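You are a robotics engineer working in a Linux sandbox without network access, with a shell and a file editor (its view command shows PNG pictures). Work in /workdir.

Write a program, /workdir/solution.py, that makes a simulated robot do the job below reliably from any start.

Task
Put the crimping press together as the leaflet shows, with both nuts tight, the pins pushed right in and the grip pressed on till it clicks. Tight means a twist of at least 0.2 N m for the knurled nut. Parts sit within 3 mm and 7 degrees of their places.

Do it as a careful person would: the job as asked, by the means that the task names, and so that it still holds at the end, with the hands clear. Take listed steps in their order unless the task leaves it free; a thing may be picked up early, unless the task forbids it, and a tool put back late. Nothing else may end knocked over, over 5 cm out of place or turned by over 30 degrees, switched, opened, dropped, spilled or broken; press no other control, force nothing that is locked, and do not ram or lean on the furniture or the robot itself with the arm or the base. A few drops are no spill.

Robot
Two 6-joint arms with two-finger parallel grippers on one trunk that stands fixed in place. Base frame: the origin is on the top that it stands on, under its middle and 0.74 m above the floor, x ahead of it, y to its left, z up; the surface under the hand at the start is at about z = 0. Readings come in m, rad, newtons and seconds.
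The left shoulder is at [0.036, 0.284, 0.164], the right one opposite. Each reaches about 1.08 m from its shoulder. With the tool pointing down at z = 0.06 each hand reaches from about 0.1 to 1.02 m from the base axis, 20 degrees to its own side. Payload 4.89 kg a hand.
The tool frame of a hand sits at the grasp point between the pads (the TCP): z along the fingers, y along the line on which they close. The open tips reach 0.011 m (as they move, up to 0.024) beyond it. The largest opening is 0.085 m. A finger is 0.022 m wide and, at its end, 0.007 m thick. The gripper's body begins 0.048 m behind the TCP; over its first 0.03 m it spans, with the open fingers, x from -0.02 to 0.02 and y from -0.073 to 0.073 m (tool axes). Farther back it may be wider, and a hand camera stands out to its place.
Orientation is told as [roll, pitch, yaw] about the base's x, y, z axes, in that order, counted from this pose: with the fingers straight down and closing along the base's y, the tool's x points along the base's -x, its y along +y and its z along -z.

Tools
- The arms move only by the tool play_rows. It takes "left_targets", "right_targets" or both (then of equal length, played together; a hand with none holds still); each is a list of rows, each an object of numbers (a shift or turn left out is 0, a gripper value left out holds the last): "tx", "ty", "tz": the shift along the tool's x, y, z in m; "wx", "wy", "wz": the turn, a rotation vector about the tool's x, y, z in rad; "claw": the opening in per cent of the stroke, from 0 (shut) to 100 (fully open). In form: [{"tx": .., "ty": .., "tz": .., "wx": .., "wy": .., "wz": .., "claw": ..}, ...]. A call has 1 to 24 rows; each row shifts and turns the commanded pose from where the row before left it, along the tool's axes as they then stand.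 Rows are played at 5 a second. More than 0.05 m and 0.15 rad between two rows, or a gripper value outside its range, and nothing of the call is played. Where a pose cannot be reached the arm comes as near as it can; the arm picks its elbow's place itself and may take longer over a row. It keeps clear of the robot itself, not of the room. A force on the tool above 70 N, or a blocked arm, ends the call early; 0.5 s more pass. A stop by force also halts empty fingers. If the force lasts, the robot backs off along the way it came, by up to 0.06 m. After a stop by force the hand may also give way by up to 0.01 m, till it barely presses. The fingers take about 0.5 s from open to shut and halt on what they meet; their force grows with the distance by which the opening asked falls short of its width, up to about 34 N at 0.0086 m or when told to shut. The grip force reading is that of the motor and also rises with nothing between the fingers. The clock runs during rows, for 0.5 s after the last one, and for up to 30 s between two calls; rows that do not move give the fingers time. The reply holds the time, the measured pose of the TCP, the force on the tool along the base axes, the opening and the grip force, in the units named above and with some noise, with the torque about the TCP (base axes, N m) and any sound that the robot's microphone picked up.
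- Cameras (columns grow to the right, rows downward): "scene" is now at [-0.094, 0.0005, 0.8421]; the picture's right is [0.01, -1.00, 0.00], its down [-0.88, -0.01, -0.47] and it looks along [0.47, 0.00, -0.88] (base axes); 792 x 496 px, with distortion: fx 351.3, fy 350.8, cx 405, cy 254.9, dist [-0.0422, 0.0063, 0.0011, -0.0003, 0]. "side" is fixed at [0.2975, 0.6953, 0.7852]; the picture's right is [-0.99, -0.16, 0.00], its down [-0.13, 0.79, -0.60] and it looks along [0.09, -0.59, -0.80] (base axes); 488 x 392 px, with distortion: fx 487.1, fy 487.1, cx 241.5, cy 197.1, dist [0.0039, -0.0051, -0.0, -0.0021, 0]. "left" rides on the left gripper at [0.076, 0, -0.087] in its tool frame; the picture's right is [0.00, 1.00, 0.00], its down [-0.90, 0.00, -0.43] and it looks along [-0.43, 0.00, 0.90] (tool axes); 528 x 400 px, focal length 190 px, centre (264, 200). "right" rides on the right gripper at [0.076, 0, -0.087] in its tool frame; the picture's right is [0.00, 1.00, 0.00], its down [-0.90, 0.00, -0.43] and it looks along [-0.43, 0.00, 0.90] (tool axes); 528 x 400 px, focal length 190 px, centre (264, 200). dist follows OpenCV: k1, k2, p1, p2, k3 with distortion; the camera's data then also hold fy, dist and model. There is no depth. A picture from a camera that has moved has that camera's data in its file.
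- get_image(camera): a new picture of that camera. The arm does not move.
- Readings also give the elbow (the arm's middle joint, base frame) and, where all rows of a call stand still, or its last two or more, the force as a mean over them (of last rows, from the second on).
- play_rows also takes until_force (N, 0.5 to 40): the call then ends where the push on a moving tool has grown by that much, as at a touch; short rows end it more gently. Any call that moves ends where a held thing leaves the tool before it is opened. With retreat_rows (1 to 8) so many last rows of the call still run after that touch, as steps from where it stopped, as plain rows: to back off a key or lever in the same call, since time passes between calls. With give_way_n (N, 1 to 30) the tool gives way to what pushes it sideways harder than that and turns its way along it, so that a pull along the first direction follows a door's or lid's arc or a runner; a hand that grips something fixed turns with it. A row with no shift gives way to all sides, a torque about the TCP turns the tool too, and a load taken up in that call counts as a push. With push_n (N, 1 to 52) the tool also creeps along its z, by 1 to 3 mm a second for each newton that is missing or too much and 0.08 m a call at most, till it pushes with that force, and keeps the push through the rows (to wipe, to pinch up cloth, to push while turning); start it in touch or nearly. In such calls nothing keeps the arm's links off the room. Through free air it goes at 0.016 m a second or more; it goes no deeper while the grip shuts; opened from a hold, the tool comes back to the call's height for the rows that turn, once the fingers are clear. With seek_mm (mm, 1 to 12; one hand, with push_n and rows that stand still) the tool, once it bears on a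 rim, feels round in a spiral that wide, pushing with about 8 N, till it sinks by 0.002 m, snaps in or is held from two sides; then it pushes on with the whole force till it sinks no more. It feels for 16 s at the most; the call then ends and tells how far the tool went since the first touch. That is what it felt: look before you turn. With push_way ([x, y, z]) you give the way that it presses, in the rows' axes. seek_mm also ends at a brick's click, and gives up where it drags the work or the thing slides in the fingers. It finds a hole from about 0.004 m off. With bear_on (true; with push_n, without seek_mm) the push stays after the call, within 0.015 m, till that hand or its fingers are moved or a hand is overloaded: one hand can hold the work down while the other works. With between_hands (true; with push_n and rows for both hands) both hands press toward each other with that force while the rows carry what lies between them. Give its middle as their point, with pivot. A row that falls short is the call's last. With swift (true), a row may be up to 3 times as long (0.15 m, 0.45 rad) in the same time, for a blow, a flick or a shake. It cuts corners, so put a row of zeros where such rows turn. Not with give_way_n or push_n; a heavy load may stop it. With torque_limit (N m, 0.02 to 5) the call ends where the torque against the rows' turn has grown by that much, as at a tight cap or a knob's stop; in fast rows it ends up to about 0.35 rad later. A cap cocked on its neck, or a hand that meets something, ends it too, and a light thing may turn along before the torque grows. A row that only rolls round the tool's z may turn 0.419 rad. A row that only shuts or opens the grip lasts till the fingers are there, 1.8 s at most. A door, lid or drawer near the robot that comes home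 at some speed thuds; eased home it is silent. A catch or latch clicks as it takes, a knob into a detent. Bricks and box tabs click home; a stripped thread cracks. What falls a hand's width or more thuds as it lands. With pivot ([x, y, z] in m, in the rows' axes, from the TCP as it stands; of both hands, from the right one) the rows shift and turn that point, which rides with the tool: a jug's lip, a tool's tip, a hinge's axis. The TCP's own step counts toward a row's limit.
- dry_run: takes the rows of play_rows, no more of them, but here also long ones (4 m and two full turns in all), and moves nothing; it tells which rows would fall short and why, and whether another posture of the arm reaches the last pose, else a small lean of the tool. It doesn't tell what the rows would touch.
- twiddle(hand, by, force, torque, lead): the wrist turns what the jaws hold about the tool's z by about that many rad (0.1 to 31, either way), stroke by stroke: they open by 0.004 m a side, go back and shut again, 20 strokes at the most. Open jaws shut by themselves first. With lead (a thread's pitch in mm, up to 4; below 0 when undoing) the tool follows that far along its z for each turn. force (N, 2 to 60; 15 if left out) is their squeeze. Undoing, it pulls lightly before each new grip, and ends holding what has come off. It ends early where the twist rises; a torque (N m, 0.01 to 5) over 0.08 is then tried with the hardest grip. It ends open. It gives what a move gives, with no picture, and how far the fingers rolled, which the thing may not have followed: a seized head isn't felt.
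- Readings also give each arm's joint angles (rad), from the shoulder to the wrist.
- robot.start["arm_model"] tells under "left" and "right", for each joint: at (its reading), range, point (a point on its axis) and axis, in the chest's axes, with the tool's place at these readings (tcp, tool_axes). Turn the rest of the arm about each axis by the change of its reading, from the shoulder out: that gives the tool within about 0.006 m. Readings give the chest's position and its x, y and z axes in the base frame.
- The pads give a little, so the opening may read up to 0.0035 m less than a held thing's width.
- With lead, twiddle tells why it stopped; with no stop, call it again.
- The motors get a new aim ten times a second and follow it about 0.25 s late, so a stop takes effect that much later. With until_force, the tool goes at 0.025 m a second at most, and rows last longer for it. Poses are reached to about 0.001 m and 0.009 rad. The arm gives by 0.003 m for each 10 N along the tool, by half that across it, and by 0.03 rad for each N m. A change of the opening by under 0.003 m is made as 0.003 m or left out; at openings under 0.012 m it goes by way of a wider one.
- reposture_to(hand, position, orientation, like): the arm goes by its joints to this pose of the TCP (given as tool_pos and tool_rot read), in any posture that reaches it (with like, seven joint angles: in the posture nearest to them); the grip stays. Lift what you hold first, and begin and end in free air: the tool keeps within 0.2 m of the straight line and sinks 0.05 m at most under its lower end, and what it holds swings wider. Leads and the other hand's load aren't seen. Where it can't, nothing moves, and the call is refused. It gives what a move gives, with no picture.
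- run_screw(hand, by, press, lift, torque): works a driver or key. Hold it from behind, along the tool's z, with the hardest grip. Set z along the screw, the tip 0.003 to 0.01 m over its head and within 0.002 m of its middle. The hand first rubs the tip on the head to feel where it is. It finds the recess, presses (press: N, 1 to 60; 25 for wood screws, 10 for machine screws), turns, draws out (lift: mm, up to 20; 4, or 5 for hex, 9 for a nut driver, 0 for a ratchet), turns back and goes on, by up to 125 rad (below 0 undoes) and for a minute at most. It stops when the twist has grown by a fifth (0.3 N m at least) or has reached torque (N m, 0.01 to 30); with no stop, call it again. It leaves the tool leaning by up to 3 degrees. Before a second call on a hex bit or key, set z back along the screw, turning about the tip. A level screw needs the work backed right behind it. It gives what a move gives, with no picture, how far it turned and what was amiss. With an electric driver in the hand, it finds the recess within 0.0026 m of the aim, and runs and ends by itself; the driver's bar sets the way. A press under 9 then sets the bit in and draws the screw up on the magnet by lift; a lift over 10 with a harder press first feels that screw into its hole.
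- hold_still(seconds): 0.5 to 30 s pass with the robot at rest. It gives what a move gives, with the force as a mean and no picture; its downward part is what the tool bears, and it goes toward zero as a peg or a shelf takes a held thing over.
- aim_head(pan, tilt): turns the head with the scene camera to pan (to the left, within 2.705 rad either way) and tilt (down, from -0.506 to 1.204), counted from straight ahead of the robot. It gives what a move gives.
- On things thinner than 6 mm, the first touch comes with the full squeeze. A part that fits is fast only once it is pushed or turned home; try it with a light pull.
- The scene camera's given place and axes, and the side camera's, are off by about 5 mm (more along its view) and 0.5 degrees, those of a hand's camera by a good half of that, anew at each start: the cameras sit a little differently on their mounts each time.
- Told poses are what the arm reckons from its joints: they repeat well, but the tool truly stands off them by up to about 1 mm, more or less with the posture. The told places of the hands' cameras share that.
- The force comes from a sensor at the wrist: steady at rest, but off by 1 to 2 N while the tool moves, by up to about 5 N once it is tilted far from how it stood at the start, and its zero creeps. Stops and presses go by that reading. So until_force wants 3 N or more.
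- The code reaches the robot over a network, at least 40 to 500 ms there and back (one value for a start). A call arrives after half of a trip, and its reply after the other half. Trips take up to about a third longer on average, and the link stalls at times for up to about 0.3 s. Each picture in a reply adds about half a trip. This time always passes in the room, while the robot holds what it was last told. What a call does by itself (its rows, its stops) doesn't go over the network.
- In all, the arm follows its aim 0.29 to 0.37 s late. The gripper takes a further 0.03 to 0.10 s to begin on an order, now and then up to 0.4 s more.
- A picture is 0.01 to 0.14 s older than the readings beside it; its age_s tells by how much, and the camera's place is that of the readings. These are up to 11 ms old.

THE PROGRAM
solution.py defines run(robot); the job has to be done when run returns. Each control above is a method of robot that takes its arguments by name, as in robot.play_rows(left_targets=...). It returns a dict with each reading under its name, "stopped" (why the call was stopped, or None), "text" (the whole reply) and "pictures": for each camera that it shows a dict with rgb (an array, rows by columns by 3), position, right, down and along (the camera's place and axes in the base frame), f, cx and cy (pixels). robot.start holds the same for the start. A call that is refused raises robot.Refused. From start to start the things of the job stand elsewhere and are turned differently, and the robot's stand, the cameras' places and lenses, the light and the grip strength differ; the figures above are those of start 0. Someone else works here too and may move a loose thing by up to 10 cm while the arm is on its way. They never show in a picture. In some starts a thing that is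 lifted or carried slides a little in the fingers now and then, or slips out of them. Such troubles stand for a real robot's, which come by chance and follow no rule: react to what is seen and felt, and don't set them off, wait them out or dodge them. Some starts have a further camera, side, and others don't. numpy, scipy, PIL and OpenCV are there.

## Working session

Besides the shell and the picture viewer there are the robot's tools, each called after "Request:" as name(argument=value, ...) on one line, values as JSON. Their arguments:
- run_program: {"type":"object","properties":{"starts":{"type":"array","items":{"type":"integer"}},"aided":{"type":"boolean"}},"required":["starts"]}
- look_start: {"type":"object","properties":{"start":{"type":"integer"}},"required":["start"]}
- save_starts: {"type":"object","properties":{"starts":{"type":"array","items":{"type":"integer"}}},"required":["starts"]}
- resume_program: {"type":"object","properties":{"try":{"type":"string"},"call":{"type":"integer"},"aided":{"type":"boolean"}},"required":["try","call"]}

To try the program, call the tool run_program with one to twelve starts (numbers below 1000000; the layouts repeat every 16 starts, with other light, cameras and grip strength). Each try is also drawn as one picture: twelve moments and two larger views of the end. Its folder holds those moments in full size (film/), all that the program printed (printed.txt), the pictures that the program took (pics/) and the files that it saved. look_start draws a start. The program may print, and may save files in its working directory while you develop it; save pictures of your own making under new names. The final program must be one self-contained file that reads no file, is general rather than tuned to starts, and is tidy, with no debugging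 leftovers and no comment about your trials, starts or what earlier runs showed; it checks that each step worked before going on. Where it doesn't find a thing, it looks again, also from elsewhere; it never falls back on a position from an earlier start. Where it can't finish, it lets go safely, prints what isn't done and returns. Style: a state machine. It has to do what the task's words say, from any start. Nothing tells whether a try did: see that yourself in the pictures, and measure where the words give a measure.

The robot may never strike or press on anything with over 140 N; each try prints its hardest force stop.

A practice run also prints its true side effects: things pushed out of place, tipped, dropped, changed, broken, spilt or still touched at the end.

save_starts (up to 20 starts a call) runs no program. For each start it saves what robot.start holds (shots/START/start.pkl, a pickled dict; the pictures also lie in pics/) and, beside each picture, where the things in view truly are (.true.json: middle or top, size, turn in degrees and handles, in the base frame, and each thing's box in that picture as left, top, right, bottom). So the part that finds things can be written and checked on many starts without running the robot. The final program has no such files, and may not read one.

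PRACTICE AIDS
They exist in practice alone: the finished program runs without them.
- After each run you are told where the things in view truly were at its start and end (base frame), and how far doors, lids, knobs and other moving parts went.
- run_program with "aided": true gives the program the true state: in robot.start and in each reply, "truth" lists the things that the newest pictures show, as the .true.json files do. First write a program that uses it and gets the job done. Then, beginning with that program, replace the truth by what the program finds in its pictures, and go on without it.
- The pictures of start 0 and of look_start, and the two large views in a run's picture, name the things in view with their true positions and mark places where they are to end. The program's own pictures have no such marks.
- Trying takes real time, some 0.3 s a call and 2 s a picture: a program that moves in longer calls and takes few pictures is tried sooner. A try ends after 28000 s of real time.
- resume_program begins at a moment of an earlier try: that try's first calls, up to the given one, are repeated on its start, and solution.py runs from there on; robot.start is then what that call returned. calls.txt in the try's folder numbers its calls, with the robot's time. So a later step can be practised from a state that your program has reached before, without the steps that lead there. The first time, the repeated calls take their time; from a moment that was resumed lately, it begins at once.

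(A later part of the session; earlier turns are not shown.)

```bash
cd /workdir && cat src/20_kit.py src/30_hand.py
```

```text
# ---------------------------------------------------------------- the kit
# Press frame: origin on the table under the middle between the posts, x away from the robot, y to its left.

BOARD_TOP, BASE_TOP, SHOULDER, STUD_TOP = 9.0, 33.0, 125.0, 156.0
POST_Y, DIE_PIN_X = 76.0, -26.0
LEVER_RISE = 20 * DEG
SIDES = (1, -1)


def rail(side, inner, lead_in, zs):
    outline = [(-18, 28), (18, 28), (18, inner), (-15, inner), (-18, inner + lead_in)]
    return slab([(x, side * y) for x, y in outline], 2, zs)


BASE = Shape([box((-58, 42), (-100, 100), (BOARD_TOP, BASE_TOP)), box((18, 25), (-28, 28), (BASE_TOP, 41.6))]
             + [rail(s, 12.6, 2.2, (38.5, 41.6)) for s in SIDES]
             + [rail(s, 18.6, 2.2, (BASE_TOP, 38.5)) for s in SIDES]
             + [rod(7, BASE_TOP, SHOULDER, shift(y=s * POST_Y)) for s in SIDES]
             + [rod(3.9, SHOULDER, STUD_TOP, shift(y=s * POST_Y)) for s in SIDES],
             [(np.array([DIE_PIN_X, 0, BASE_TOP]), Z, 4.2)], spacing=3.0)
BOARD = Shape([box((-110, 180), (-380, 380), (0, BOARD_TOP))], spacing=8.0)
HOLDERS = Shape([box((129, 157), (160, 250), (BOARD_TOP, 55)),
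                 box((104, 126), (-203, -164), (BOARD_TOP, 26)), box((108, 122), (-168, -164), (26, 33)),
                 slab([(-202, BOARD_TOP), (-222, BOARD_TOP), (-222, 36), (-202, 29)], 0, (108, 122)),
                 box((20, 24), (-184, -166), (BOARD_TOP, 23)), box((48, 52), (-184, -166), (BOARD_TOP, 23))])
ROOM = Shape([slab([(202, 0), (352, 266), (362, 266), (410, 0)], 1, (-212, 212)),
              box((405, 500), (-750, 1200), (0, 1500)), box((-700, 500), (-750, -645), (0, 1500))], spacing=100.0)
TABLE = Shape([box((-700, 500), (-750, 1200), (-50, 0))], spacing=100.0)

Site = namedtuple('Site', 'centre closing width depths cost')
Site.__doc__ = 'A place to grip a part; the finger tips reach past its centre by one of the depths.'


class Kind:
    """One sort of part.  Round ones are turned about their z axis, which is up in the leaflet."""

    def __init__(self, name, colour, shape, sites, round_=True, flips=(), count=1):
        self.name, self.colour, self.shape, self.sites = name, colour, shape, sites
        self.round, self.count = round_, count
        self.symmetries = [np.eye(4)] + [pose(shape.middle) @ turn(np.pi * a) @ pose(-shape.middle) for a in flips]


def band(z, radius, depths, cost=0.0):
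    return Site(z * Z, Y, 2 * radius, depths, cost)


def bore(radius, *heights):
    """Rims of a bore along z; the first height is that of a face that looks up."""
    return [(z * Z, s * Z, radius) for z, s in zip(heights, SIDES)]


def ball(radius, z):
    return lathe([(radius * np.cos(a), z + radius * np.sin(a)) for a in np.linspace(-0.9, np.pi / 2, 10)], sides=24)


def head_shape():
    cheek = [(-21, 14), (21, 14), (21, 32.5), (13, 40), (-13, 40), (-21, 32.5)]
    return Shape([box((-15.4, 15.4), (-92, 92), (0, 14)), box((-7.4, 7.4), (16.5, 21), (14, 32)),
                  slab([(-16.7, 14), (-37, 14), (-37, 39.3), (-16.7, 32)], 0, (-7.4, 7.4))]
                 + [slab(cheek, 0, (s * 7.4, s * 15.4)) for s in SIDES],
                 [(np.array([0, s * POST_Y, z]), n, 4.3) for s in SIDES for z, n in ((14, Z), (0, -Z))]
                 + [(np.array([s * 15.4, 0, 27]), s * X, 4.2) for s in SIDES])


DIE = Kind('anvil die', 'dark', Shape([box((-17.5, 17.5), (-18, 18), (0, 5)), box((-17.5, 17.5), (-11.8, 11.8), (5, 22))]),
           [Site(16 * Z, Y, 23.6, (5.5, 4), 0), Site(12 * Z, X, 35, (6, 3), 2)], False, [Z])
DIE_PIN = Kind('die pin', 'brass', Shape([rod(4, 0, 14), rod(7, 14, 32)], spacing=1.5), [band(25, 7, (6, 4))])
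SEAT = Kind('spring seat', 'dark', Shape([rod(12, 0, 12)], bore(7.1, 12, 0), 1.5),
            [band(6, 12, (4.2, 2.5, 7))], flips=[X], count=2)
SPRING = Kind('return spring', 'red', Shape([rod(10.3, 0.7, 39.3)], bore(7.7, 39.3, 0.7)),
              [band(30, 10.5, (7, 4)), band(10, 10.5, (7, 4)), band(20, 10.5, (7,), 1)], flips=[X], count=2)
BUSH = Kind('guide bush', 'brass', Shape([rod(13, 0, 4), lathe([(9.5, 4), (9.5, 18.5), (8.3, 20)])], bore(7.1, 20, 0), 1.5),
            [band(13, 9.5, (7.2, 4)), band(2, 13, (6, 3), 3)], count=2)
RAM = Kind('ram plate', 'orange',
           Shape([box((-15, 15), (-92, 92), (0, 16))],
                 [(np.array([0, s * POST_Y, z]), n, 9.7 if s else 6.1) for s in (-1, 0, 1) for z, n in ((16, Z), (0, -Z))]),
           [Site(np.array([0, y, 8]), X, 30, (6, 3), abs(y) / 15) for y in (0, 15, -15, 35, -35)]
           + [Site(8 * Z, Z, 16, (6,), 3)], False, [X, Y, Z])
PUNCH = Kind('crimping punch', 'steel',
             Shape([lathe([(2.3, 0), (5.9, 8), (5.9, 40)]), lathe([(9, 40), (9, 49), (8, 50)])], spacing=1.5),
             [band(45, 9, (4, 6.5)), band(24, 6, (4, 7), 3)])
CAP = Kind('thrust cap', 'dark', Shape([rod(12.8, 0, 12), rod(6, 12, 31)], [(0 * Z, -Z, 9.3)], 1.5),
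           [band(23, 6, (9, 5)), band(6, 12.8, (4.2, 2.5, 8), 1)])
HEAD = Kind('press head', 'green', head_shape(),
            [Site(np.array([0, y, 24]), X, 30.8, (14, 8), abs(y) / 8) for y in (0, 8, -8)]
            + [Site(np.array([0, y, 7]), X, 30.8, (5,), 4) for y in (35, -35)] + [Site(20 * Z, Z, 40, (6,), 4)], False)
NUT = Kind('knurled nut', 'brass', Shape([rod(7, 0, 3), rod(12.5, 3, 15)], bore(4.1, 15, 0), 1.5),
           [band(9, 12.7, (5.5, 3, 8))], count=2)
LEVER = Kind('cam lever', 'steel',
             Shape([rod(16, -7, 7, swing(Z, X)), rod(4.5, 15, 115, swing(Z, -Y))],
                   [(np.array([s * 7, 1.7, -4.7]), s * X, 4.2) for s in SIDES]),
             [Site(-y * Y, X, 9, (5, 3), abs(y - 52) / 20) for y in (52, 62, 75)]
             + [Site(0 * Z, X, 14, (5,), 4), Site(-40 * Y, Z, 9, (3,), 4)], False)
PIVOT_PIN = Kind('pivot pin', 'yellow', Shape([lathe([(3, 0), (4, 1.5), (4, 37)]), rod(9, 37, 52)], spacing=1.5),
                 [band(45.5, 9, (5, 3, 7))])
GRIP = Kind('grip', 'dark', Shape([rod(8.5, 0, 22), ball(13, 31)], [(0 * Z, -Z, 4.7)], 1.5),
            [band(9, 8.5, (5, 3)), band(31, 13, (6, 9), 1)])
KINDS = (DIE, DIE_PIN, SEAT, SPRING, BUSH, RAM, PUNCH, CAP, HEAD, NUT, LEVER, PIVOT_PIN, GRIP)


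# ---------------------------------------------------------------- the robot's own shape

STROKE = 85.2
CAMERA_AT = np.array([76.0, 0.0, -87.0])
HEAD_POLE = (np.array([-15.0, 0, 0]), np.array([-60.0, 0, 850]), 45.0)
HAND_BALLS = np.array([(79, 0, -97, 22), (55, 0, -110, 12), (-42, 0, -101, 28), (0, 0, -105, 42), (0, 0, -140, 42)], float)


def tip_reach(opening):
    """How far the finger tips lie beyond the TCP."""
    return np.sqrt(57.15 ** 2 - (opening / 2 - 6) ** 2) - 32.9


def pad(opening, side):
    tip = tip_reach(opening)
    return box((-11, 11), side * (opening / 2 + np.array([0.2, 6.8])), (tip - 37.5, tip))


@functools.lru_cache(None)
def hand_pieces(opening):
    y, tip = opening / 2, tip_reach(opening)
    knuckle = (60 + 8 * np.sqrt(opening / STROKE), -63 - 0.3 * opening)
    outlines = [(9.5, [(y + 6, tip - 7), (y + 12, tip - 7), (y + 13.5, tip - 40), (y + 6, tip - 40)]),
                (14, [(y + 2, tip - 38), (y + 13, tip - 38), (y + 29, tip - 45), (y + 22, tip - 53), (y + 2, tip - 48)]),
                (12, [(y + 29, tip - 45), (y + 19, tip - 50), (knuckle[0] - 14, knuckle[1] - 4), knuckle]),
                (19.5, [(y + 2, tip - 46), (y + 13, tip - 50), (20, -82), (7, -80)])]
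    pieces = [slab([(-22, -48), (22, -48), (41, -70), (38, -95), (-38, -95), (-41, -70)], 0, (-18, 18))]
    for s in SIDES:
        pieces += [pad(opening, s)] + [slab([(s * a, b) for a, b in outline], 0, (-half, half)) for half, outline in outlines]
    return pieces


@functools.lru_cache(None)
def hand_shape(opening):
    return Shape(hand_pieces(opening), spacing=100.0)


@functools.lru_cache(None)
def hand_balls(opening):
    """The hand as rows of x, y, z, radius; the rough parts behind the fingers get some slack."""
    points = np.vstack([skin_of(corners, 4.0 if corners[:, 2].min() > -35 else 7.0) for corners in hand_pieces(opening)])
    return np.vstack([np.c_[points, np.where(points[:, 2] < tip_reach(opening) - 39, 1.5, 0.0)], HAND_BALLS])


def balls_along(capsules, step=35.0):
    return np.vstack([np.linspace((*a, r), (*b, r), int(np.linalg.norm(b - a) / step) + 2) for a, b, r in capsules])


def placed(T, balls):
    return np.c_[apply(T, balls[:, :3]), balls[:, 3]]


def gap_between(a, b):
    return (cdist(a[:, :3], b[:, :3]) - a[:, 3:] - b[:, 3]).min()


class Linkage:
    """Kinematics of one arm, elbow up, from the robot's own description of it."""

    def __init__(self, model, chest):
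        points = chest + 1000 * np.array(model['point'])
        self.foot = points[0] * (1, 1, 0)
        self.height = points[1][2]
        self.upper, self.fore, self.wrist, self.flange = 425.0, 392.0, 100.0, 242.0
        self.offset = 134.0 * np.sign(-self.foot[1])
        self.ranges = np.array(model['range'])

    def frame(self, pan):
        return np.array([np.cos(pan), np.sin(pan), 0]), np.array([-np.sin(pan), np.cos(pan), 0])

    def solve(self, T):
        """Pan, lift, bend and the wrist's nod, cock and spin for a tool pose, or None."""
        centre = T[:3, 3] - self.flange * T[:3, 2] - self.foot
        if np.hypot(*centre[:2]) < abs(self.offset) + 15:
            return None
        pan = heading(centre) - np.arcsin(self.offset / np.hypot(*centre[:2]))
        ahead, across = self.frame(pan)
        cock = np.arcsin(T[:3, 2] @ across)
        if abs(cock) > 1.2:
            return None
        link = unit(np.cross(T[:3, 2], across))
        first = centre - self.wrist * link
        out, up = first @ ahead, first[2] - self.height
        cosine = (out ** 2 + up ** 2 - self.upper ** 2 - self.fore ** 2) / (2 * self.upper * self.fore)
        bend = np.arccos(np.clip(cosine, -1, 1))
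        lift = np.arctan2(out, up) - np.arctan2(self.fore * np.sin(bend), self.upper + self.fore * np.cos(bend))
        nod = np.arctan2(link[2], link @ ahead)
        spin = np.arctan2(-T[:3, 1] @ link, -T[:3, 0] @ link)
        joints = np.array([pan, lift, 0, bend, lift + bend + nod, np.pi / 2, spin])
        inside = (joints > self.ranges[:, 0] + 0.05) & (joints < self.ranges[:, 1] - 0.05)
        return np.array([pan, lift, bend, nod, cock, spin]) if bend > 0.3 and inside[[0, 1, 3, 4, 6]].all() else None

    def axes(self, pan, nod, cock, spin):
        return (turn(pan * Z) @ turn(-nod * Y) @ turn(cock * X) @ turn(spin * Z))[:3, :3] @ np.diag([-1.0, 1, -1])

    def links(self, T, posture):
        """Balls that fill the shoulder and upper arm, the forearm, and the wrist."""
        pan, lift, bend, nod = posture[:4]
        ahead, across = self.frame(pan)
        inward = across * np.sign(self.offset)
        shoulder = self.foot + self.height * Z
        elbow = shoulder + self.upper * (np.sin(lift) * ahead + np.cos(lift) * Z)
        first = elbow + self.fore * (np.sin(lift + bend) * ahead + np.cos(lift + bend) * Z)
        centre = T[:3, 3] - self.flange * T[:3, 2]
        link = np.cos(nod) * ahead + np.sin(nod) * Z
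        root = [(self.foot + 20 * Z, self.foot + 60 * Z, 68), (self.foot + 60 * Z, shoulder + 20 * Z, 60),
                (shoulder + 38 * inward, shoulder + 158 * inward, 60), (shoulder + 138 * inward, elbow + 138 * inward, 50)]
        fore = [(elbow + 27 * inward, elbow + 147 * inward, 56), (elbow + 7 * inward, first + 7 * inward, 40)]
        wrist = [(first - 13 * inward, first + 127 * inward, 40), (centre - 120 * link, centre, 40),
                 (centre - 20 * T[:3, 2], centre + 100 * T[:3, 2], 40)]
        return balls_along(root), balls_along(fore), balls_along(wrist)

    def sweep(self, A, B):
        """Tool poses from A to B, swung round the arm's foot, or None if either is out of reach."""
        a, b = self.solve(A), self.solve(B)
        if a is None or b is None:
            return None
        ends = [np.r_[heading(T[:3, 3] - self.foot), np.hypot(*(T[:3, 3] - self.foot)[:2]), T[2, 3], q[[0, 3, 4, 5]]]
                for T, q in ((A, a), (B, b))]
        poses = []
        for way, out, z, *wrist in np.linspace(*ends, 41):
            poses.append(pose(self.foot + (out * np.cos(way), out * np.sin(way), z), self.axes(*wrist)))
        need = max(max(distance(p, q) / 46, np.linalg.norm(turn_of(inverse(p) @ q)) / 0.14) for p, q in zip(poses, poses[1:]))
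        count = int(40 * need) + 1
        return [pose(self.foot + (out * np.cos(way), out * np.sin(way), z), self.axes(*wrist))
                for way, out, z, *wrist in np.linspace(*ends, count + 1)[1:]]
```

```bash
cd /workdir && cat dev/lib.py dev/base0.py dev/bundle.py; cat tmp/vw.py tmp/truth.py
```

```text
import glob,pickle,sys,os,time,json
for _f in sorted(glob.glob('/workdir/src/*.py')): exec(compile(open(_f).read(),_f,'exec'))
sys.path.insert(0,'/workdir/tmp')
from vw import tile
def start(s): return pickle.load(open(f'/workdir/shots/{s}/start.pkl','rb'))
import numpy as np, cv2, time, pickle
from scipy.spatial.transform import Rotation as Rot
R0=np.diag([-1.,1.,-1.])
def rpy(r=0,p=0,y=0): return Rot.from_euler('xyz',[r,p,y]).as_matrix()@R0
def rotv(v): return Rot.from_rotvec(v).as_matrix()
CAM=np.array([0.076,0,-0.087])
class Bot:
    def __init__(s,robot):
        s.r=robot; s.last=robot.start; s.n=0
    def pose(s,h):
        return np.array(s.last[h+'_tool_pos']), rpy(*s.last[h+'_tool_rot'])
    def call(s,name,**kw):
        out=getattr(s.r,name)(**kw)
        if 'left_tool_pos' in out: s.last=out
        return out
    def rows(s,p0,R0_,p1,R1,step=0.04,astep=0.14):
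        w=Rot.from_matrix(R0_.T@R1).as_rotvec()
        n=max(1,int(np.ceil(max(np.linalg.norm(p1-p0)/step,np.linalg.norm(w)/astep))))
        rows=[];R=R0_
        for i in range(n):
            t=R.T@(p1-p0)/n
            rows.append(dict(tx=float(t[0]),ty=float(t[1]),tz=float(t[2]),wx=float(w[0]/n),wy=float(w[1]/n),wz=float(w[2]/n)))
            R=R@rotv(w/n)
        return rows
    def move(s,h,p,R=None,claw=None,step=0.04,**kw):
        p0,Rc=s.pose(h)
        if R is None: R=Rc
        rows=s.rows(p0,Rc,np.array(p,float),R,step)
        if claw is not None: rows[0]['claw']=claw
        for i in range(0,len(rows),24):
            out=s.call('play_rows',**{h+'_targets':rows[i:i+24]},**kw)
            if out['stopped']: print('stopped',out['stopped']);break
        pm,Rm=s.pose(h)
        print(h,'err mm',np.round((pm-p)*1000,1),'mrad',np.round(1000*Rot.from_matrix(Rm@R.T).as_rotvec(),1),'clock',out['clock'],list(out.get('pictures',{})))
        return out
    def pic(s,c,name=None):
        out=s.call('get_image',camera=c)
        p=out['pictures'][c]
        if name: pickle.dump(p,open(name+'.pkl','wb'))
        return p
"""dev only: fit shape parameters, poses and camera mounts to pictures"""
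import pickle, sys
exec(open('/workdir/src/00_head.py').read()); exec(open('/workdir/src/10_shape.py').read())
from scipy.spatial import cKDTree
class V:
    def __init__(s,p,cam):
        s.rgb=p['rgb']; s.cam=cam
        R=np.stack([p['right'],p['down'],p['along']],1); R=Rotation.from_matrix(R).as_matrix()
        s.told=pose(np.array(p['position'])*1000,R)
        g=cv2.GaussianBlur(np.sqrt(s.rgb.astype(np.float32)/255),(0,0),0.6)
        s.gx=cv2.Sobel(g,-1,1,0)/8; s.gy=cv2.Sobel(g,-1,0,1)/8
    def T(s,P): 
        m=[P.get(f'{s.cam}{k}',0) for k in ('x','y','z','a','b','c')]
        return s.told@shift(*m[:3])@turn(np.array(m[3:])/100)
def prj(C,pts):
    q=apply(inverse(C),pts); return np.array([264-PP,200-PP])+190*q[:,:2]/q[:,2:]
PP=0.5
def cont(shape,T,C):
    Cl=inverse(T)@C
    p,t,l,o=shape.contour(Cl[:3,3])
    u=prj(Cl,p); d=prj(Cl,p+0.01*t)-u; d/=np.linalg.norm(d,axis=1)[:,None]+1e-12
    n=np.stack([-d[:,1],d[:,0]],1)
    ok=(u[:,0]>3)&(u[:,0]<524)&(u[:,1]>3)&(u[:,1]<396)&(apply(inverse(Cl),p)[:,2]>10)
    return u[ok],n[ok],l[ok]
def search(v,u,n,reach):
    s=np.arange(-reach,reach+.01,0.25)
    q=(u[:,None]+s[None,:,None]*n[:,None]).astype(np.float32)
    gx=cv2.remap(v.gx,q[...,0],q[...,1],cv2.INTER_CUBIC); gy=cv2.remap(v.gy,q[...,0],q[...,1],cv2.INTER_CUBIC)
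    m=np.linalg.norm(gx*n[:,None,:1]+gy*n[:,None,1:],axis=2)
    pk=(m[:,1:-1]>=m[:,:-2])&(m[:,1:-1]>m[:,2:])
    sc=np.where(pk,m[:,1:-1]*np.exp(-0.5*(s[1:-1]/(0.6*reach))**2),0)
    k=sc.argmax(1); i=np.arange(len(u)); ok=sc[i,k]>0.012
    return (u+s[k+1][:,None]*n)[ok],n[ok],np.minimum(1,sc[i,k]/0.04)[ok],ok
def bundle(items,P,free,reaches=(5,3,2,2,1.5,1.5),verbose=True):
    """items: list of (build(P)->shape, posefn(P)->T, [views]); free: {name: sigma}"""
    P=dict(P); P0=dict(P); names=list(free)
    for k in names: P.setdefault(k,0.); P0.setdefault(k,0.)
    for reach in reaches:
        J=[];r=[];W=[]
        for build,pf,views in items:
            class Rec(dict):
                used=set()
                def __getitem__(s,k): s.used.add(k); return dict.__getitem__(s,k)
            rp=Rec(P); rp.used=set(); sh=build(rp)
            shs={k:build({**P,k:P[k]+0.05}) for k in names if k in rp.used}
            for v in views:
                u,n,l=cont(sh,pf(P),v.T(P))
                if len(u)<3: continue
                q,n2,w,ok=search(v,u,n,reach); u0=u[ok]; w=w*np.minimum(l[ok],2)/2
                r0=((u0-q)*n2).sum(1); Jv=np.zeros((len(q),len(names)))
                for j,k in enumerate(names):
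                    Q={**P,k:P[k]+0.05}
                    if k not in shs and np.allclose(pf(Q),pf(P),rtol=0,atol=1e-9) and not k.startswith(v.cam): continue
                    u1,n1,_=cont(shs.get(k,sh),pf(Q),v.T(Q))
                    f=lambda a,b:np.c_[a,3*(b[:,0]**2-b[:,1]**2),6*b[:,0]*b[:,1]]
                    d,i=cKDTree(f(u1,n1)).query(f(u0,n2))
                    dd=((u1[i]-u0)*n2).sum(1)/0.05
                    Jv[:,j]=np.where(d<0.6,dd,0)
                J.append(Jv);r.append(r0);W.append(w)
        J=np.vstack(J);r=np.concatenate(r);W=np.concatenate(W)
        pr=np.array([1/free[k]**2 for k in names]); off=np.array([P[k]-P0[k] for k in names]); d=np.zeros(len(names))
        for it in range(8):
            e=r+J@d; w=W/(1+(e/(0.2*reach))**2)/0.5**2
            H=J.T@(J*w[:,None])+np.diag(pr); d=-np.linalg.solve(H,J.T@(w*r)+pr*off)
        for k,x in zip(names,d): P[k]+=x
    if verbose:
        sd=np.sqrt(np.diag(np.linalg.inv(H)))
        print('med|e| %.2f n %d'%(np.median(abs(e)),len(e)),' '.join(f'{k}={P[k]:.2f}({s:.2f})' for k,s in zip(names,sd)))
    return P
def draw(v,shape,T,P,k,w,h,label='',centre=None):
    C=v.T(P); u,n,l=cont(shape,T,C); c=prj(C,apply(T,[shape.middle if centre is None else centre]))[0]
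    M=np.array([[-k,0,k*c[0]+w/2],[0,-k,k*c[1]+h/2]])
    im=cv2.warpAffine(np.ascontiguousarray(v.rgb[:,:,::-1]),M,(w,h),flags=cv2.INTER_CUBIC); im=(255*(im/255.)**0.75).astype(np.uint8)
    for a in u@M[:,:2].T+M[:,2]: cv2.circle(im,tuple(np.round(a*4).astype(int)),4,(255,0,255),-1,cv2.LINE_AA,2)
    cv2.putText(im,label,(4,14),0,0.5,(0,0,255),1)
    return im
sys.path.insert(0,'/workdir/tmp')
from vw import tile,L
def pf(n): return lambda P: shift(P[n+'x'],P[n+'y'],P[n+'z'])@turn(Z*P.get(n+'w',0)*DEG)@turn(np.array([P.get(n+'u',0),P.get(n+'v',0),0])*DEG)
def MOUNT(c): return {c+k:(3 if k in 'xyz' else 0.6) for k in 'xyzabc'}
import pickle,cv2,numpy as np,sys
sys.path.insert(0,'/workdir/tmp')
def proj(p,X):
    d=np.atleast_2d(X)-p['position']
    z=d@p['along']
    return np.stack([p['cx']+p['f']*(d@p['right'])/z,p['cy']+p['f']*(d@p['down'])/z],-1)
def crop(p,X,w,h,k,gamma=0.75):
    u,v=proj(p,np.array(X)/1000)[0]
    M=np.array([[-k,0,k*u+w/2],[0,-k,k*v+h/2]])
    im=cv2.warpAffine(p['rgb'][:,:,::-1],M,(w,h),flags=cv2.INTER_CUBIC)
    return (255*(im/255.)**gamma).astype(np.uint8)
def sheet(d,items,cols,w,h,out):
    ims=[]
    for n,X,k in items:
        p=pickle.load(open(f'{d}/{n}.pkl','rb'))
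        im=crop(p,X,w,h,k); cv2.putText(im,n,(4,16),0,0.55,(255,0,255),1); ims.append(im)
    while len(ims)%cols: ims.append(ims[0]*0)
    cv2.imwrite(out,np.vstack([np.hstack(ims[i:i+cols]) for i in range(0,len(ims),cols)]))
def rect(p,o,eu,ev,ur,vr,k,grid=5,gamma=0.75):
    """warp picture on plane o+u*eu+v*ev (mm); u to the right, v up"""
    us=np.arange(ur[0],ur[1],1/k); vs=np.arange(vr[1],vr[0],-1/k)
    U,V=np.meshgrid(us,vs)
    X=(np.array(o,float)+U[...,None]*np.array(eu,float)+V[...,None]*np.array(ev,float))/1000
    uv=proj(p,X.reshape(-1,3)).reshape(*U.shape,2).astype(np.float32)
    im=cv2.remap(np.ascontiguousarray(p['rgb'][:,:,::-1]),uv[...,0],uv[...,1],cv2.INTER_CUBIC)
    im=(255*(im/255.)**gamma).astype(np.uint8)
    for u in range(int(np.ceil(ur[0]/grid)*grid),int(ur[1]),grid):
        for v in range(int(np.ceil(vr[0]/grid)*grid),int(vr[1]),grid):
            cv2.circle(im,(int(round((u-ur[0])*k)),int(round((vr[1]-v)*k))),1,(255,0,255) if u%(2*grid) or v%(2*grid) else (255,255,0),-1)
    for u in range(int(np.ceil(ur[0]/grid/2)*grid*2),int(ur[1]),2*grid): cv2.putText(im,str(u),(int((u-ur[0])*k)-8,12),0,0.4,(255,255,255),1)
    for v in range(int(np.ceil(vr[0]/grid/2)*grid*2),int(vr[1]),2*grid): cv2.putText(im,str(v),(0,int((vr[1]-v)*k)+4),0,0.4,(255,255,255),1)
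    return im
def L(d,n): return pickle.load(open(f'{d}/{n}.pkl','rb'))
def tile(ims,out,W=1600):
    x=y=h=0;pos=[]
    for im in ims:
        if x+im.shape[1]>W: x=0;y+=h;h=0
        pos.append((x,y));x+=im.shape[1];h=max(h,im.shape[0])
    c=np.zeros((y+h,max(p[0]+im.shape[1] for p,im in zip(pos,ims)),3),np.uint8)
    for (x,y),im in zip(pos,ims): c[y:y+im.shape[0],x:x+im.shape[1]]=im
    cv2.imwrite(out,c)
import json, glob, collections
allt=collections.defaultdict(list)
for s in range(16):
    seen={}
    for f in glob.glob(f'shots/{s}/pics/*.true.json'):
        d=json.load(open(f))
        for t in d['things']:
            seen[(t['name'],tuple(t['centre']))]=t
        for k in d:
            if k not in('time_s','things'): print(k,d[k])
    for (n,c),t in sorted(seen.items()):
        allt[n].append((s,t))
for n,l in allt.items():
    print(n, l[0][1]['size'], set(k for s,t in l for k in t))
    print('   ', '; '.join(f"{s}:({t['centre'][0]*1000:.0f},{t['centre'][1]*1000:.0f},{t['centre'][2]*1000:.0f}) y{t['yaw']:.0f} t{t['tilt']}" for s,t in l))
```

View /workdir/start0/pics/000_scene.png

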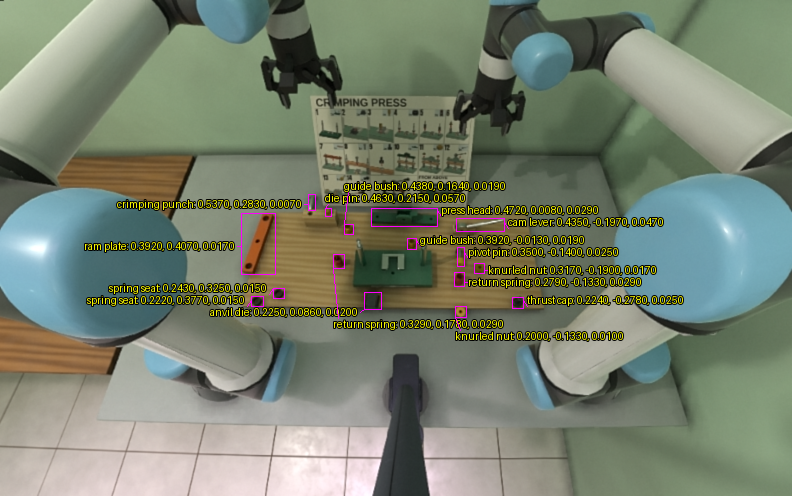

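```bash
cd /workdir && python3 tmp/truth.py; ls runs/002_start0 runs/003_start2 runs/004_start2; cat shots/0/pics/000_scene.true.json | head -50
```

```text
anvil die [0.036, 0.036, 0.022] {'yaw', 'foot_top_z', 'box', 'centre', 'size', 'name', 'tilt'}
    0:(225,86,20) y84 t0; 1:(211,154,20) y-65 t0; 2:(423,214,20) y101 t0; 3:(220,80,20) y57 t0; 4:(202,155,20) y71 t0; 5:(275,205,20) y-179 t0; 6:(223,-16,20) y141 t0; 7:(231,101,20) y35 t0; 8:(211,277,20) y130 t0; 9:(226,312,20) y-65 t0; 10:(199,94,17) y-90 t22; 11:(211,272,20) y-16 t0; 12:(309,144,20) y-29 t0; 13:(219,25,20) y-143 t0; 14:(280,261,20) y-15 t0; 15:(223,5,20) y-86 t0
cam lever [0.032, 0.014, 0.131] {'yaw', 'foot_top_z', 'box', 'centre', 'size', 'name', 'tilt'}
    0:(435,-197,47) y-90 t70; 1:(435,-297,47) y-90 t70; 2:(435,-297,47) y-90 t70; 3:(435,-296,47) y-90 t70; 4:(385,-297,47) y-90 t70; 5:(435,-196,47) y-90 t70; 6:(435,-297,47) y-90 t70; 7:(435,-297,47) y-90 t70; 8:(435,-296,47) y-90 t70; 9:(435,-247,47) y-90 t70; 10:(435,-347,47) y-90 t70; 11:(435,-296,47) y-90 t70; 12:(435,-297,47) y-90 t70; 13:(435,-297,47) y-90 t70; 14:(435,-197,47) y-90 t70; 15:(435,-197,47) y-90 t70
crimping punch [0.018, 0.018, 0.05] {'yaw', 'foot_top_z', 'box', 'centre', 'size', 'name', 'tilt'}
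    0:(537,283,7) y-117 t85; 1:(428,176,34) y-176 t0; 2:(512,228,25) y136 t0; 3:(324,184,34) y134 t0; 4:(263,102,34) y58 t0; 5:(199,251,25) y69 t0; 6:(481,259,34) y-61 t0; 7:(510,197,25) y-92 t0; 8:(511,266,25) y12 t0; 9:(283,123,34) y140 t0; 10:(510,199,25) y96 t0; 11:(231,32,34) y128 t0; 12:(409,195,34) y156 t0; 13:(301,149,34) y15 t0; 14:(510,332,25) y-179 t0; 15:(215,250,34) y33 t0
die pin [0.014, 0.014, 0.032] {'yaw', 'foot_top_z', 'box', 'centre', 'size', 'name', 'tilt'}
    0:(463,215,57) y-90 t0; 1:(463,115,57) y-90 t0; 2:(463,115,57) y-90 t0; 3:(463,115,57) y-90 t0; 4:(413,115,57) y-90 t0; 5:(463,215,57) y-90 t0; 6:(463,115,57) y-90 t0; 7:(463,115,57) y-90 t0; 8:(463,115,57) y-90 t0; 9:(463,165,57) y-90 t0; 10:(463,65,57) y-90 t0; 11:(463,115,57) y-90 t0; 12:(463,115,57) y-90 t0; 13:(463,115,57) y-90 t0; 14:(463,215,57) y-90 t0; 15:(463,215,57) y-90 t0
guide bush [0.026, 0.026, 0.02] {'yaw', 'foot_top_z', 'box', 'centre', 'size', 'name', 'tilt'}
    0:(392,-13,19) y88 t0; 0:(438,164,19) y-158 t0; 1:(424,125,19) y151 t0; 1:(449,71,19) y48 t0; 2:(388,-73,19) y-88 t0; 2:(404,35,19) y-148 t0; 3:(393,-74,19) y-122 t0; 3:(429,81,19) y-69 t0; 4:(351,-123,19) y146 t0; 4:(409,81,19) y66 t0; 5:(389,180,19) y42 t0; 5:(491,168,19) y37 t0; 6:(385,120,19) y-19 t0; 6:(488,8,19) y-50 t0; 7:(397,139,19) y11 t0; 7:(403,-155,19) y123 t0; 8:(401,-54,19) y-4 t0; 8:(404,158,19) y-153 t0; 9:(392,176,19) y105 t0; 9:(404,99,19) y44 t0; 10:(412,63,19) y-41 t0; 10:(438,7,19) y-76 t0; 11:(355,139,19) y26 t0; 11:(495,-39,19) y-105 t0; 12:(411,100,19) y-40 t0; 12:(494,-117,19) y-163 t0; 13:(396,18,19) y-163 t0; 13:(484,57,19) y160 t0; 14:(440,156,19) y-163 t0; 14:(497,182,19) y4 t0; 15:(411,113,19) y-170 t0; 15:(423,172,19) y158 t0
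knurled nut [0.026, 0.026, 0.015] {'yaw', 'foot_top_z', 'box', 'centre', 'size', 'name', 'tilt'}
    0:(200,-133,10) y-70 t18; 0:(317,-190,17) y-26 t0; 1:(199,-205,9) y-30 t17; 1:(255,-280,17) y-90 t0; 2:(230,-104,17) y-41 t0; 2:(283,-276,17) y134 t0; 3:(230,-104,17) y-102 t0; 3:(249,-267,17) y-100 t0; 4:(205,-280,17) y-90 t0; 4:(238,-216,17) y-176 t0; 5:(245,-170,17) y145 t0; 5:(309,-97,17) y107 t0; 6:(194,-249,13) y-89 t90; 6:(231,-298,17) y-10 t0; 7:(214,-178,17) y126 t0; 7:(293,-259,17) y81 t0; 8:(228,-235,17) y-169 t0; 8:(291,-286,17) y-26 t0; 9:(196,-236,13) y89 t90; 9:(200,-190,11) y124 t40; 10:(212,-323,17) y117 t0; 10:(220,-237,17) y-95 t0; 11:(201,-265,11) y118 t39; 11:(255,-280,17) y-90 t0; 12:(236,-289,17) y-25 t0; 12:(283,-215,17) y38 t0; 13:(197,-205,8) y145 t0; 13:(200,-283,10) y-22 t18; 14:(255,-180,17) y-90 t0; 14:(317,-98,17) y-156 t0; 15:(199,-145,9) y16 t17; 15:(302,-178,17) y76 t0
pivot pin [0.018, 0.018, 0.052] {'yaw', 'foot_top_z', 'box', 'centre', 'size', 'name', 'tilt'}
    0:(350,-140,25) y-90 t91; 1:(350,-240,25) y-90 t91; 2:(350,-240,25) y-90 t91; 3:(350,-240,25) y-90 t91; 4:(300,-240,25) y-90 t91; 5:(350,-140,25) y-90 t91; 6:(350,-240,25) y-90 t91; 7:(350,-240,25) y-90 t91; 8:(350,-240,25) y-90 t91; 9:(350,-190,25) y-90 t91; 10:(350,-290,25) y-90 t91; 11:(350,-240,25) y-90 t91; 12:(350,-240,25) y-90 t91; 13:(350,-240,25) y-90 t91; 14:(350,-140,25) y-90 t91; 15:(350,-140,25) y-90 t91
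press head [0.184, 0.031, 0.04] {'yaw', 'foot_top_z', 'box', 'centre', 'size', 'name', 'tilt'}
    0:(472,8,29) y-93 t0; 1:(395,-56,29) y92 t0; 2:(450,-65,29) y-90 t0; 3:(482,-166,29) y89 t0; 4:(400,-65,29) y-90 t0; 5:(450,35,29) y-90 t0; 6:(427,-99,29) y-90 t0; 7:(450,-65,29) y-90 t0; 8:(450,-65,29) y-90 t0; 9:(450,-15,29) y-90 t0; 10:(450,-115,29) y-90 t0; 11:(409,-89,29) y-96 t0; 12:(420,-92,29) y108 t0; 13:(483,-69,29) y-84 t0; 14:(450,35,29) y-90 t0; 15:(473,-24,29) y-99 t0
ram plate [0.184, 0.03, 0.016] {'yaw', 'foot_top_z', 'box', 'centre', 'size', 'name', 'tilt'}
    0:(392,407,17) y-6 t0; 1:(256,299,17) y153 t0; 2:(340,292,17) y-82 t0; 3:(348,321,16) y-23 t9; 4:(310,339,15) y109 t4; 5:(300,403,17) y-49 t0; 6:(280,284,17) y145 t0; 7:(376,291,17) y-29 t0; 8:(357,299,17) y-56 t0; 9:(385,342,17) y179 t0; 10:(331,222,17) y34 t0; 11:(363,291,17) y141 t0; 12:(395,291,17) y17 t0; 13:(374,283,17) y-66 t0; 14:(402,428,16) y48 t6; 15:(259,377,17) y-71 t0
return spring [0.022, 0.021, 0.04] {'yaw', 'foot_top_z', 'box', 'centre', 'size', 'name', 'tilt'}
    0:(279,-133,29) y-119 t0; 0:(329,178,29) y-148 t0; 1:(325,157,29) y-90 t0; 1:(447,264,29) y167 t0; 2:(308,-201,29) y129 t0; 2:(336,145,29) y-136 t0; 3:(230,-37,29) y-46 t0; 3:(512,247,20) y101 t0; 4:(186,253,29) y0 t0; 4:(484,262,11) y87 t90; 5:(228,135,29) y123 t0; 5:(235,55,29) y1 t0; 6:(284,74,29) y95 t0; 6:(325,95,29) y-90 t0; 7:(221,45,29) y102 t0; 7:(427,204,29) y43 t0; 8:(179,-169,11) y-91 t90; 8:(315,96,29) y113 t0; 9:(218,236,29) y-32 t0; 9:(325,145,29) y-90 t0; 10:(231,-136,29) y-108 t0; 10:(282,31,29) y15 t0; 11:(234,-98,29) y25 t0; 11:(294,141,29) y-89 t0; 12:(228,-117,29) y95 t0; 12:(253,227,29) y-178 t0; 13:(217,271,29) y-136 t0; 13:(459,270,29) y39 t0; 14:(230,7,29) y163 t0; 14:(408,279,29) y141 t0; 15:(174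,132,11) y-90 t90; 15:(300,212,29) y-30 t0
spring seat [0.024, 0.024, 0.012] {'yaw', 'foot_top_z', 'box', 'centre', 'size', 'name', 'tilt'}
    0:(222,377,15) y-91 t0; 0:(243,325,15) y-141 t0; 1:(274,151,15) y67 t0; 1:(314,106,15) y-71 t0; 2:(203,80,11) y-19 t34; 2:(242,179,15) y-24 t0; 3:(214,252,15) y-122 t0; 3:(279,79,15) y138 t0; 4:(389,248,15) y18 t0; 4:(449,206,15) y158 t0; 5:(211,8,15) y168 t0; 5:(423,300,15) y160 t0; 6:(203,90,12) y57 t33; 6:(425,199,15) y74 t0; 7:(229,254,15) y-114 t0; 7:(321,61,15) y85 t0; 8:(213,168,15) y-81 t0; 8:(282,168,15) y-114 t0; 9:(217,56,15) y-28 t0; 9:(234,183,15) y-126 t0; 10:(214,224,15) y-21 t0; 10:(288,124,15) y-120 t0; 11:(307,73,15) y-169 t0; 11:(411,163,15) y-137 t0; 12:(198,74,6) y124 t0; 12:(221,276,15) y-90 t0; 13:(204,128,12) y74 t37; 13:(241,195,15) y-62 t0; 14:(225,54,15) y-18 t0; 14:(256,366,15) y91 t0; 15:(225,213,15) y0 t0; 15:(483,299,15) y-92 t0
thrust cap [0.026, 0.026, 0.031] {'yaw', 'foot_top_z', 'centre', 'size', 'name', 'tilt'}
    0:(224,-278,25) y-80 t0; 1:(213,-417,25) y155 t0; 2:(144,-327,16) y-180 t0; 3:(285,-342,25) y146 t0; 4:(261,-418,25) y-103 t0; 5:(270,-272,25) y25 t0; 6:(177,-399,16) y-55 t0; 7:(194,-410,19) y-179 t22; 8:(259,-438,25) y-4 t0; 9:(287,-275,25) y-89 t0; 10:(281,-421,25) y165 t0; 11:(264,-393,25) y-14 t0; 12:(223,-341,25) y-107 t0; 13:(211,-425,25) y72 t0; 14:(74,-261,16) y-137 t0; 15:(102,-256,16) y-19 t0
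runs/002_start0:
calls.txt
film
film.png
leaf_0.13_-0.09.pkl
leaf_0.13_0.04.pkl
leaf_0.13_0.17.pkl
leaf_0.215_-0.09.pkl
leaf_0.215_0.04.pkl
leaf_0.215_0.17.pkl
leaf_low_-0.09.pkl
leaf_low_0.04.pkl
leaf_low_0.17.pkl
pics
printed.txt
solution.py

runs/003_start2:
calls.txt
film
film.png
pics
printed.txt
solution.py
v_base_front.pkl
v_base_front2.pkl
v_base_side.pkl
v_base_top.pkl
v_bush.pkl
v_cap.pkl
v_die_a.pkl
v_die_b.pkl
v_die_top.pkl
v_diepin.pkl
v_grip_a.pkl
v_grip_b.pkl
v_grip_top.pkl
v_head_a.pkl
v_head_b.pkl
v_head_top.pkl
v_lever_a.pkl
v_lever_top.pkl
v_nut.pkl
v_pin_a.pkl
v_pin_top.pkl
v_post.pkl
v_punch.pkl
v_ram_a.pkl
v_ram_top.pkl
v_seat.pkl
v_seat_top.pkl
v_spring.pkl

runs/004_start2:
calls.txt
film
film.png
g_back0.pkl
g_back100.pkl
g_back15.pkl
g_back30.pkl
g_back50.pkl
g_back75.pkl
g_front100.pkl
g_side0.pkl
g_side100.pkl
o_back0.pkl
o_back100.pkl
o_back15.pkl
o_back30.pkl
o_back50.pkl
o_back75.pkl
pics
printed.txt
solution.py
{"time_s": 0.0, "things": [{"name": "anvil die", "centre": [0.225, 0.086, 0.02], "size": [0.036, 0.036, 0.022], "yaw": 84.0, "tilt": 0, "foot_top_z": [0.009, 0.031], "box": [364, 292, 381, 309]}, {"name": "die pin", "centre": [0.463, 0.215, 0.057], "size": [0.014, 0.014, 0.032], "yaw": -90.0, "tilt": 0, "foot_top_z": [0.041, 0.073], "box": [325, 208, 331, 216]}, {"name": "spring seat", "centre": [0.222, 0.377, 0.015], "size": [0.024, 0.024, 0.012], "yaw": -91.0, "tilt": 0, "foot_top_z": [0.009, 0.021], "box": [251, 296, 263, 306]}, {"name": "return spring", "centre": [0.279, -0.133, 0.029], "size": [0.022, 0.021, 0.04], "yaw": -119.0, "tilt": 0, "foot_top_z": [0.009, 0.049], "box": [454, 272, 464, 286]}, {"name": "guide bush", "centre": [0.392, -0.013, 0.019], "size": [0.026, 0.026, 0.02], "yaw": 88.0, "tilt": 0, "foot_top_z": [0.009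, 0.029], "box": [407, 238, 416, 249]}, {"name": "spring seat", "centre": [0.243, 0.325, 0.015], "size": [0.024, 0.024, 0.012], "yaw": -141.0, "tilt": 0, "foot_top_z": [0.009, 0.021], "box": [273, 288, 284, 298]}, {"name": "return spring", "centre": [0.329, 0.178, 0.029], "size": [0.022, 0.021, 0.04], "yaw": -148.0, "tilt": 0, "foot_top_z": [0.009, 0.049], "box": [333, 254, 344, 268]}, {"name": "guide bush", "centre": [0.438, 0.164, 0.019], "size": [0.026, 0.026, 0.02], "yaw": -158.0, "tilt": 0, "foot_top_z": [0.009, 0.029], "box": [344, 224, 353, 234]}, {"name": "ram plate", "centre": [0.392, 0.407, 0.017], "size": [0.184, 0.03, 0.016], "yaw": -6.0, "tilt": 0, "foot_top_z": [0.009, 0.025], "box": [241, 213, 275, 274]}, {"name": "crimping punch", "centre": [0.537, 0.283, 0.007], "size": [0.018, 0.018, 0.05], "yaw": -117.0, "tilt": 85, "foot_top_z": [-0.005, 0.02], "box": [308, 194, 315, 210]}, {"name": "thrust cap", "centre": [0.224, -0.278, 0.025], "size": [0.026, 0.026, 0.031], "yaw": -80.0, "tilt": 0, "foot_top_z": [0.009, 0.04], "box": [512, 297, 523, 308]}, {"name": "press head", "centre": [0.472, 0.008, 0.029], "size": [0.184, 0.031, 0.04], "yaw": -93.0, "tilt": 0, "foot_top_z": [0.009, 0.049], "box": [371, 208, 437, 226]}, {"name": "cam lever", "centre": [0.435, -0.197, 0.047], "size": [0.032, 0.014, 0.131], "yaw": -90.0, "tilt": 70, "foot_top_z": [0.01, 0.084], "box": [456, 218, 504, 231]}, {"name": "pivot pin", "centre": [0.35, -0.14, 0.025], "size": [0.018, 0.018, 0.052], "yaw": -90.0, "tilt": 91, "foot_top_z": [0.015, 0.034], "box": [457, 247, 464, 266]}, {"name": "knurled nut", "centre": [0.2, -0.133, 0.01], "size": [0.026, 0.026, 0.015], "yaw": -70.0, "tilt": 18, "foot_top_z": [-0.003, 0.022], "box": [455, 306, 466, 317]}, {"name": "knurled nut", "centre": [0.317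, -0.19, 0.017], "size": [0.026, 0.026, 0.015], "yaw": -26.0, "tilt": 0, "foot_top_z": [0.009, 0.024], "box": [474, 263, 484, 273]}]}
```

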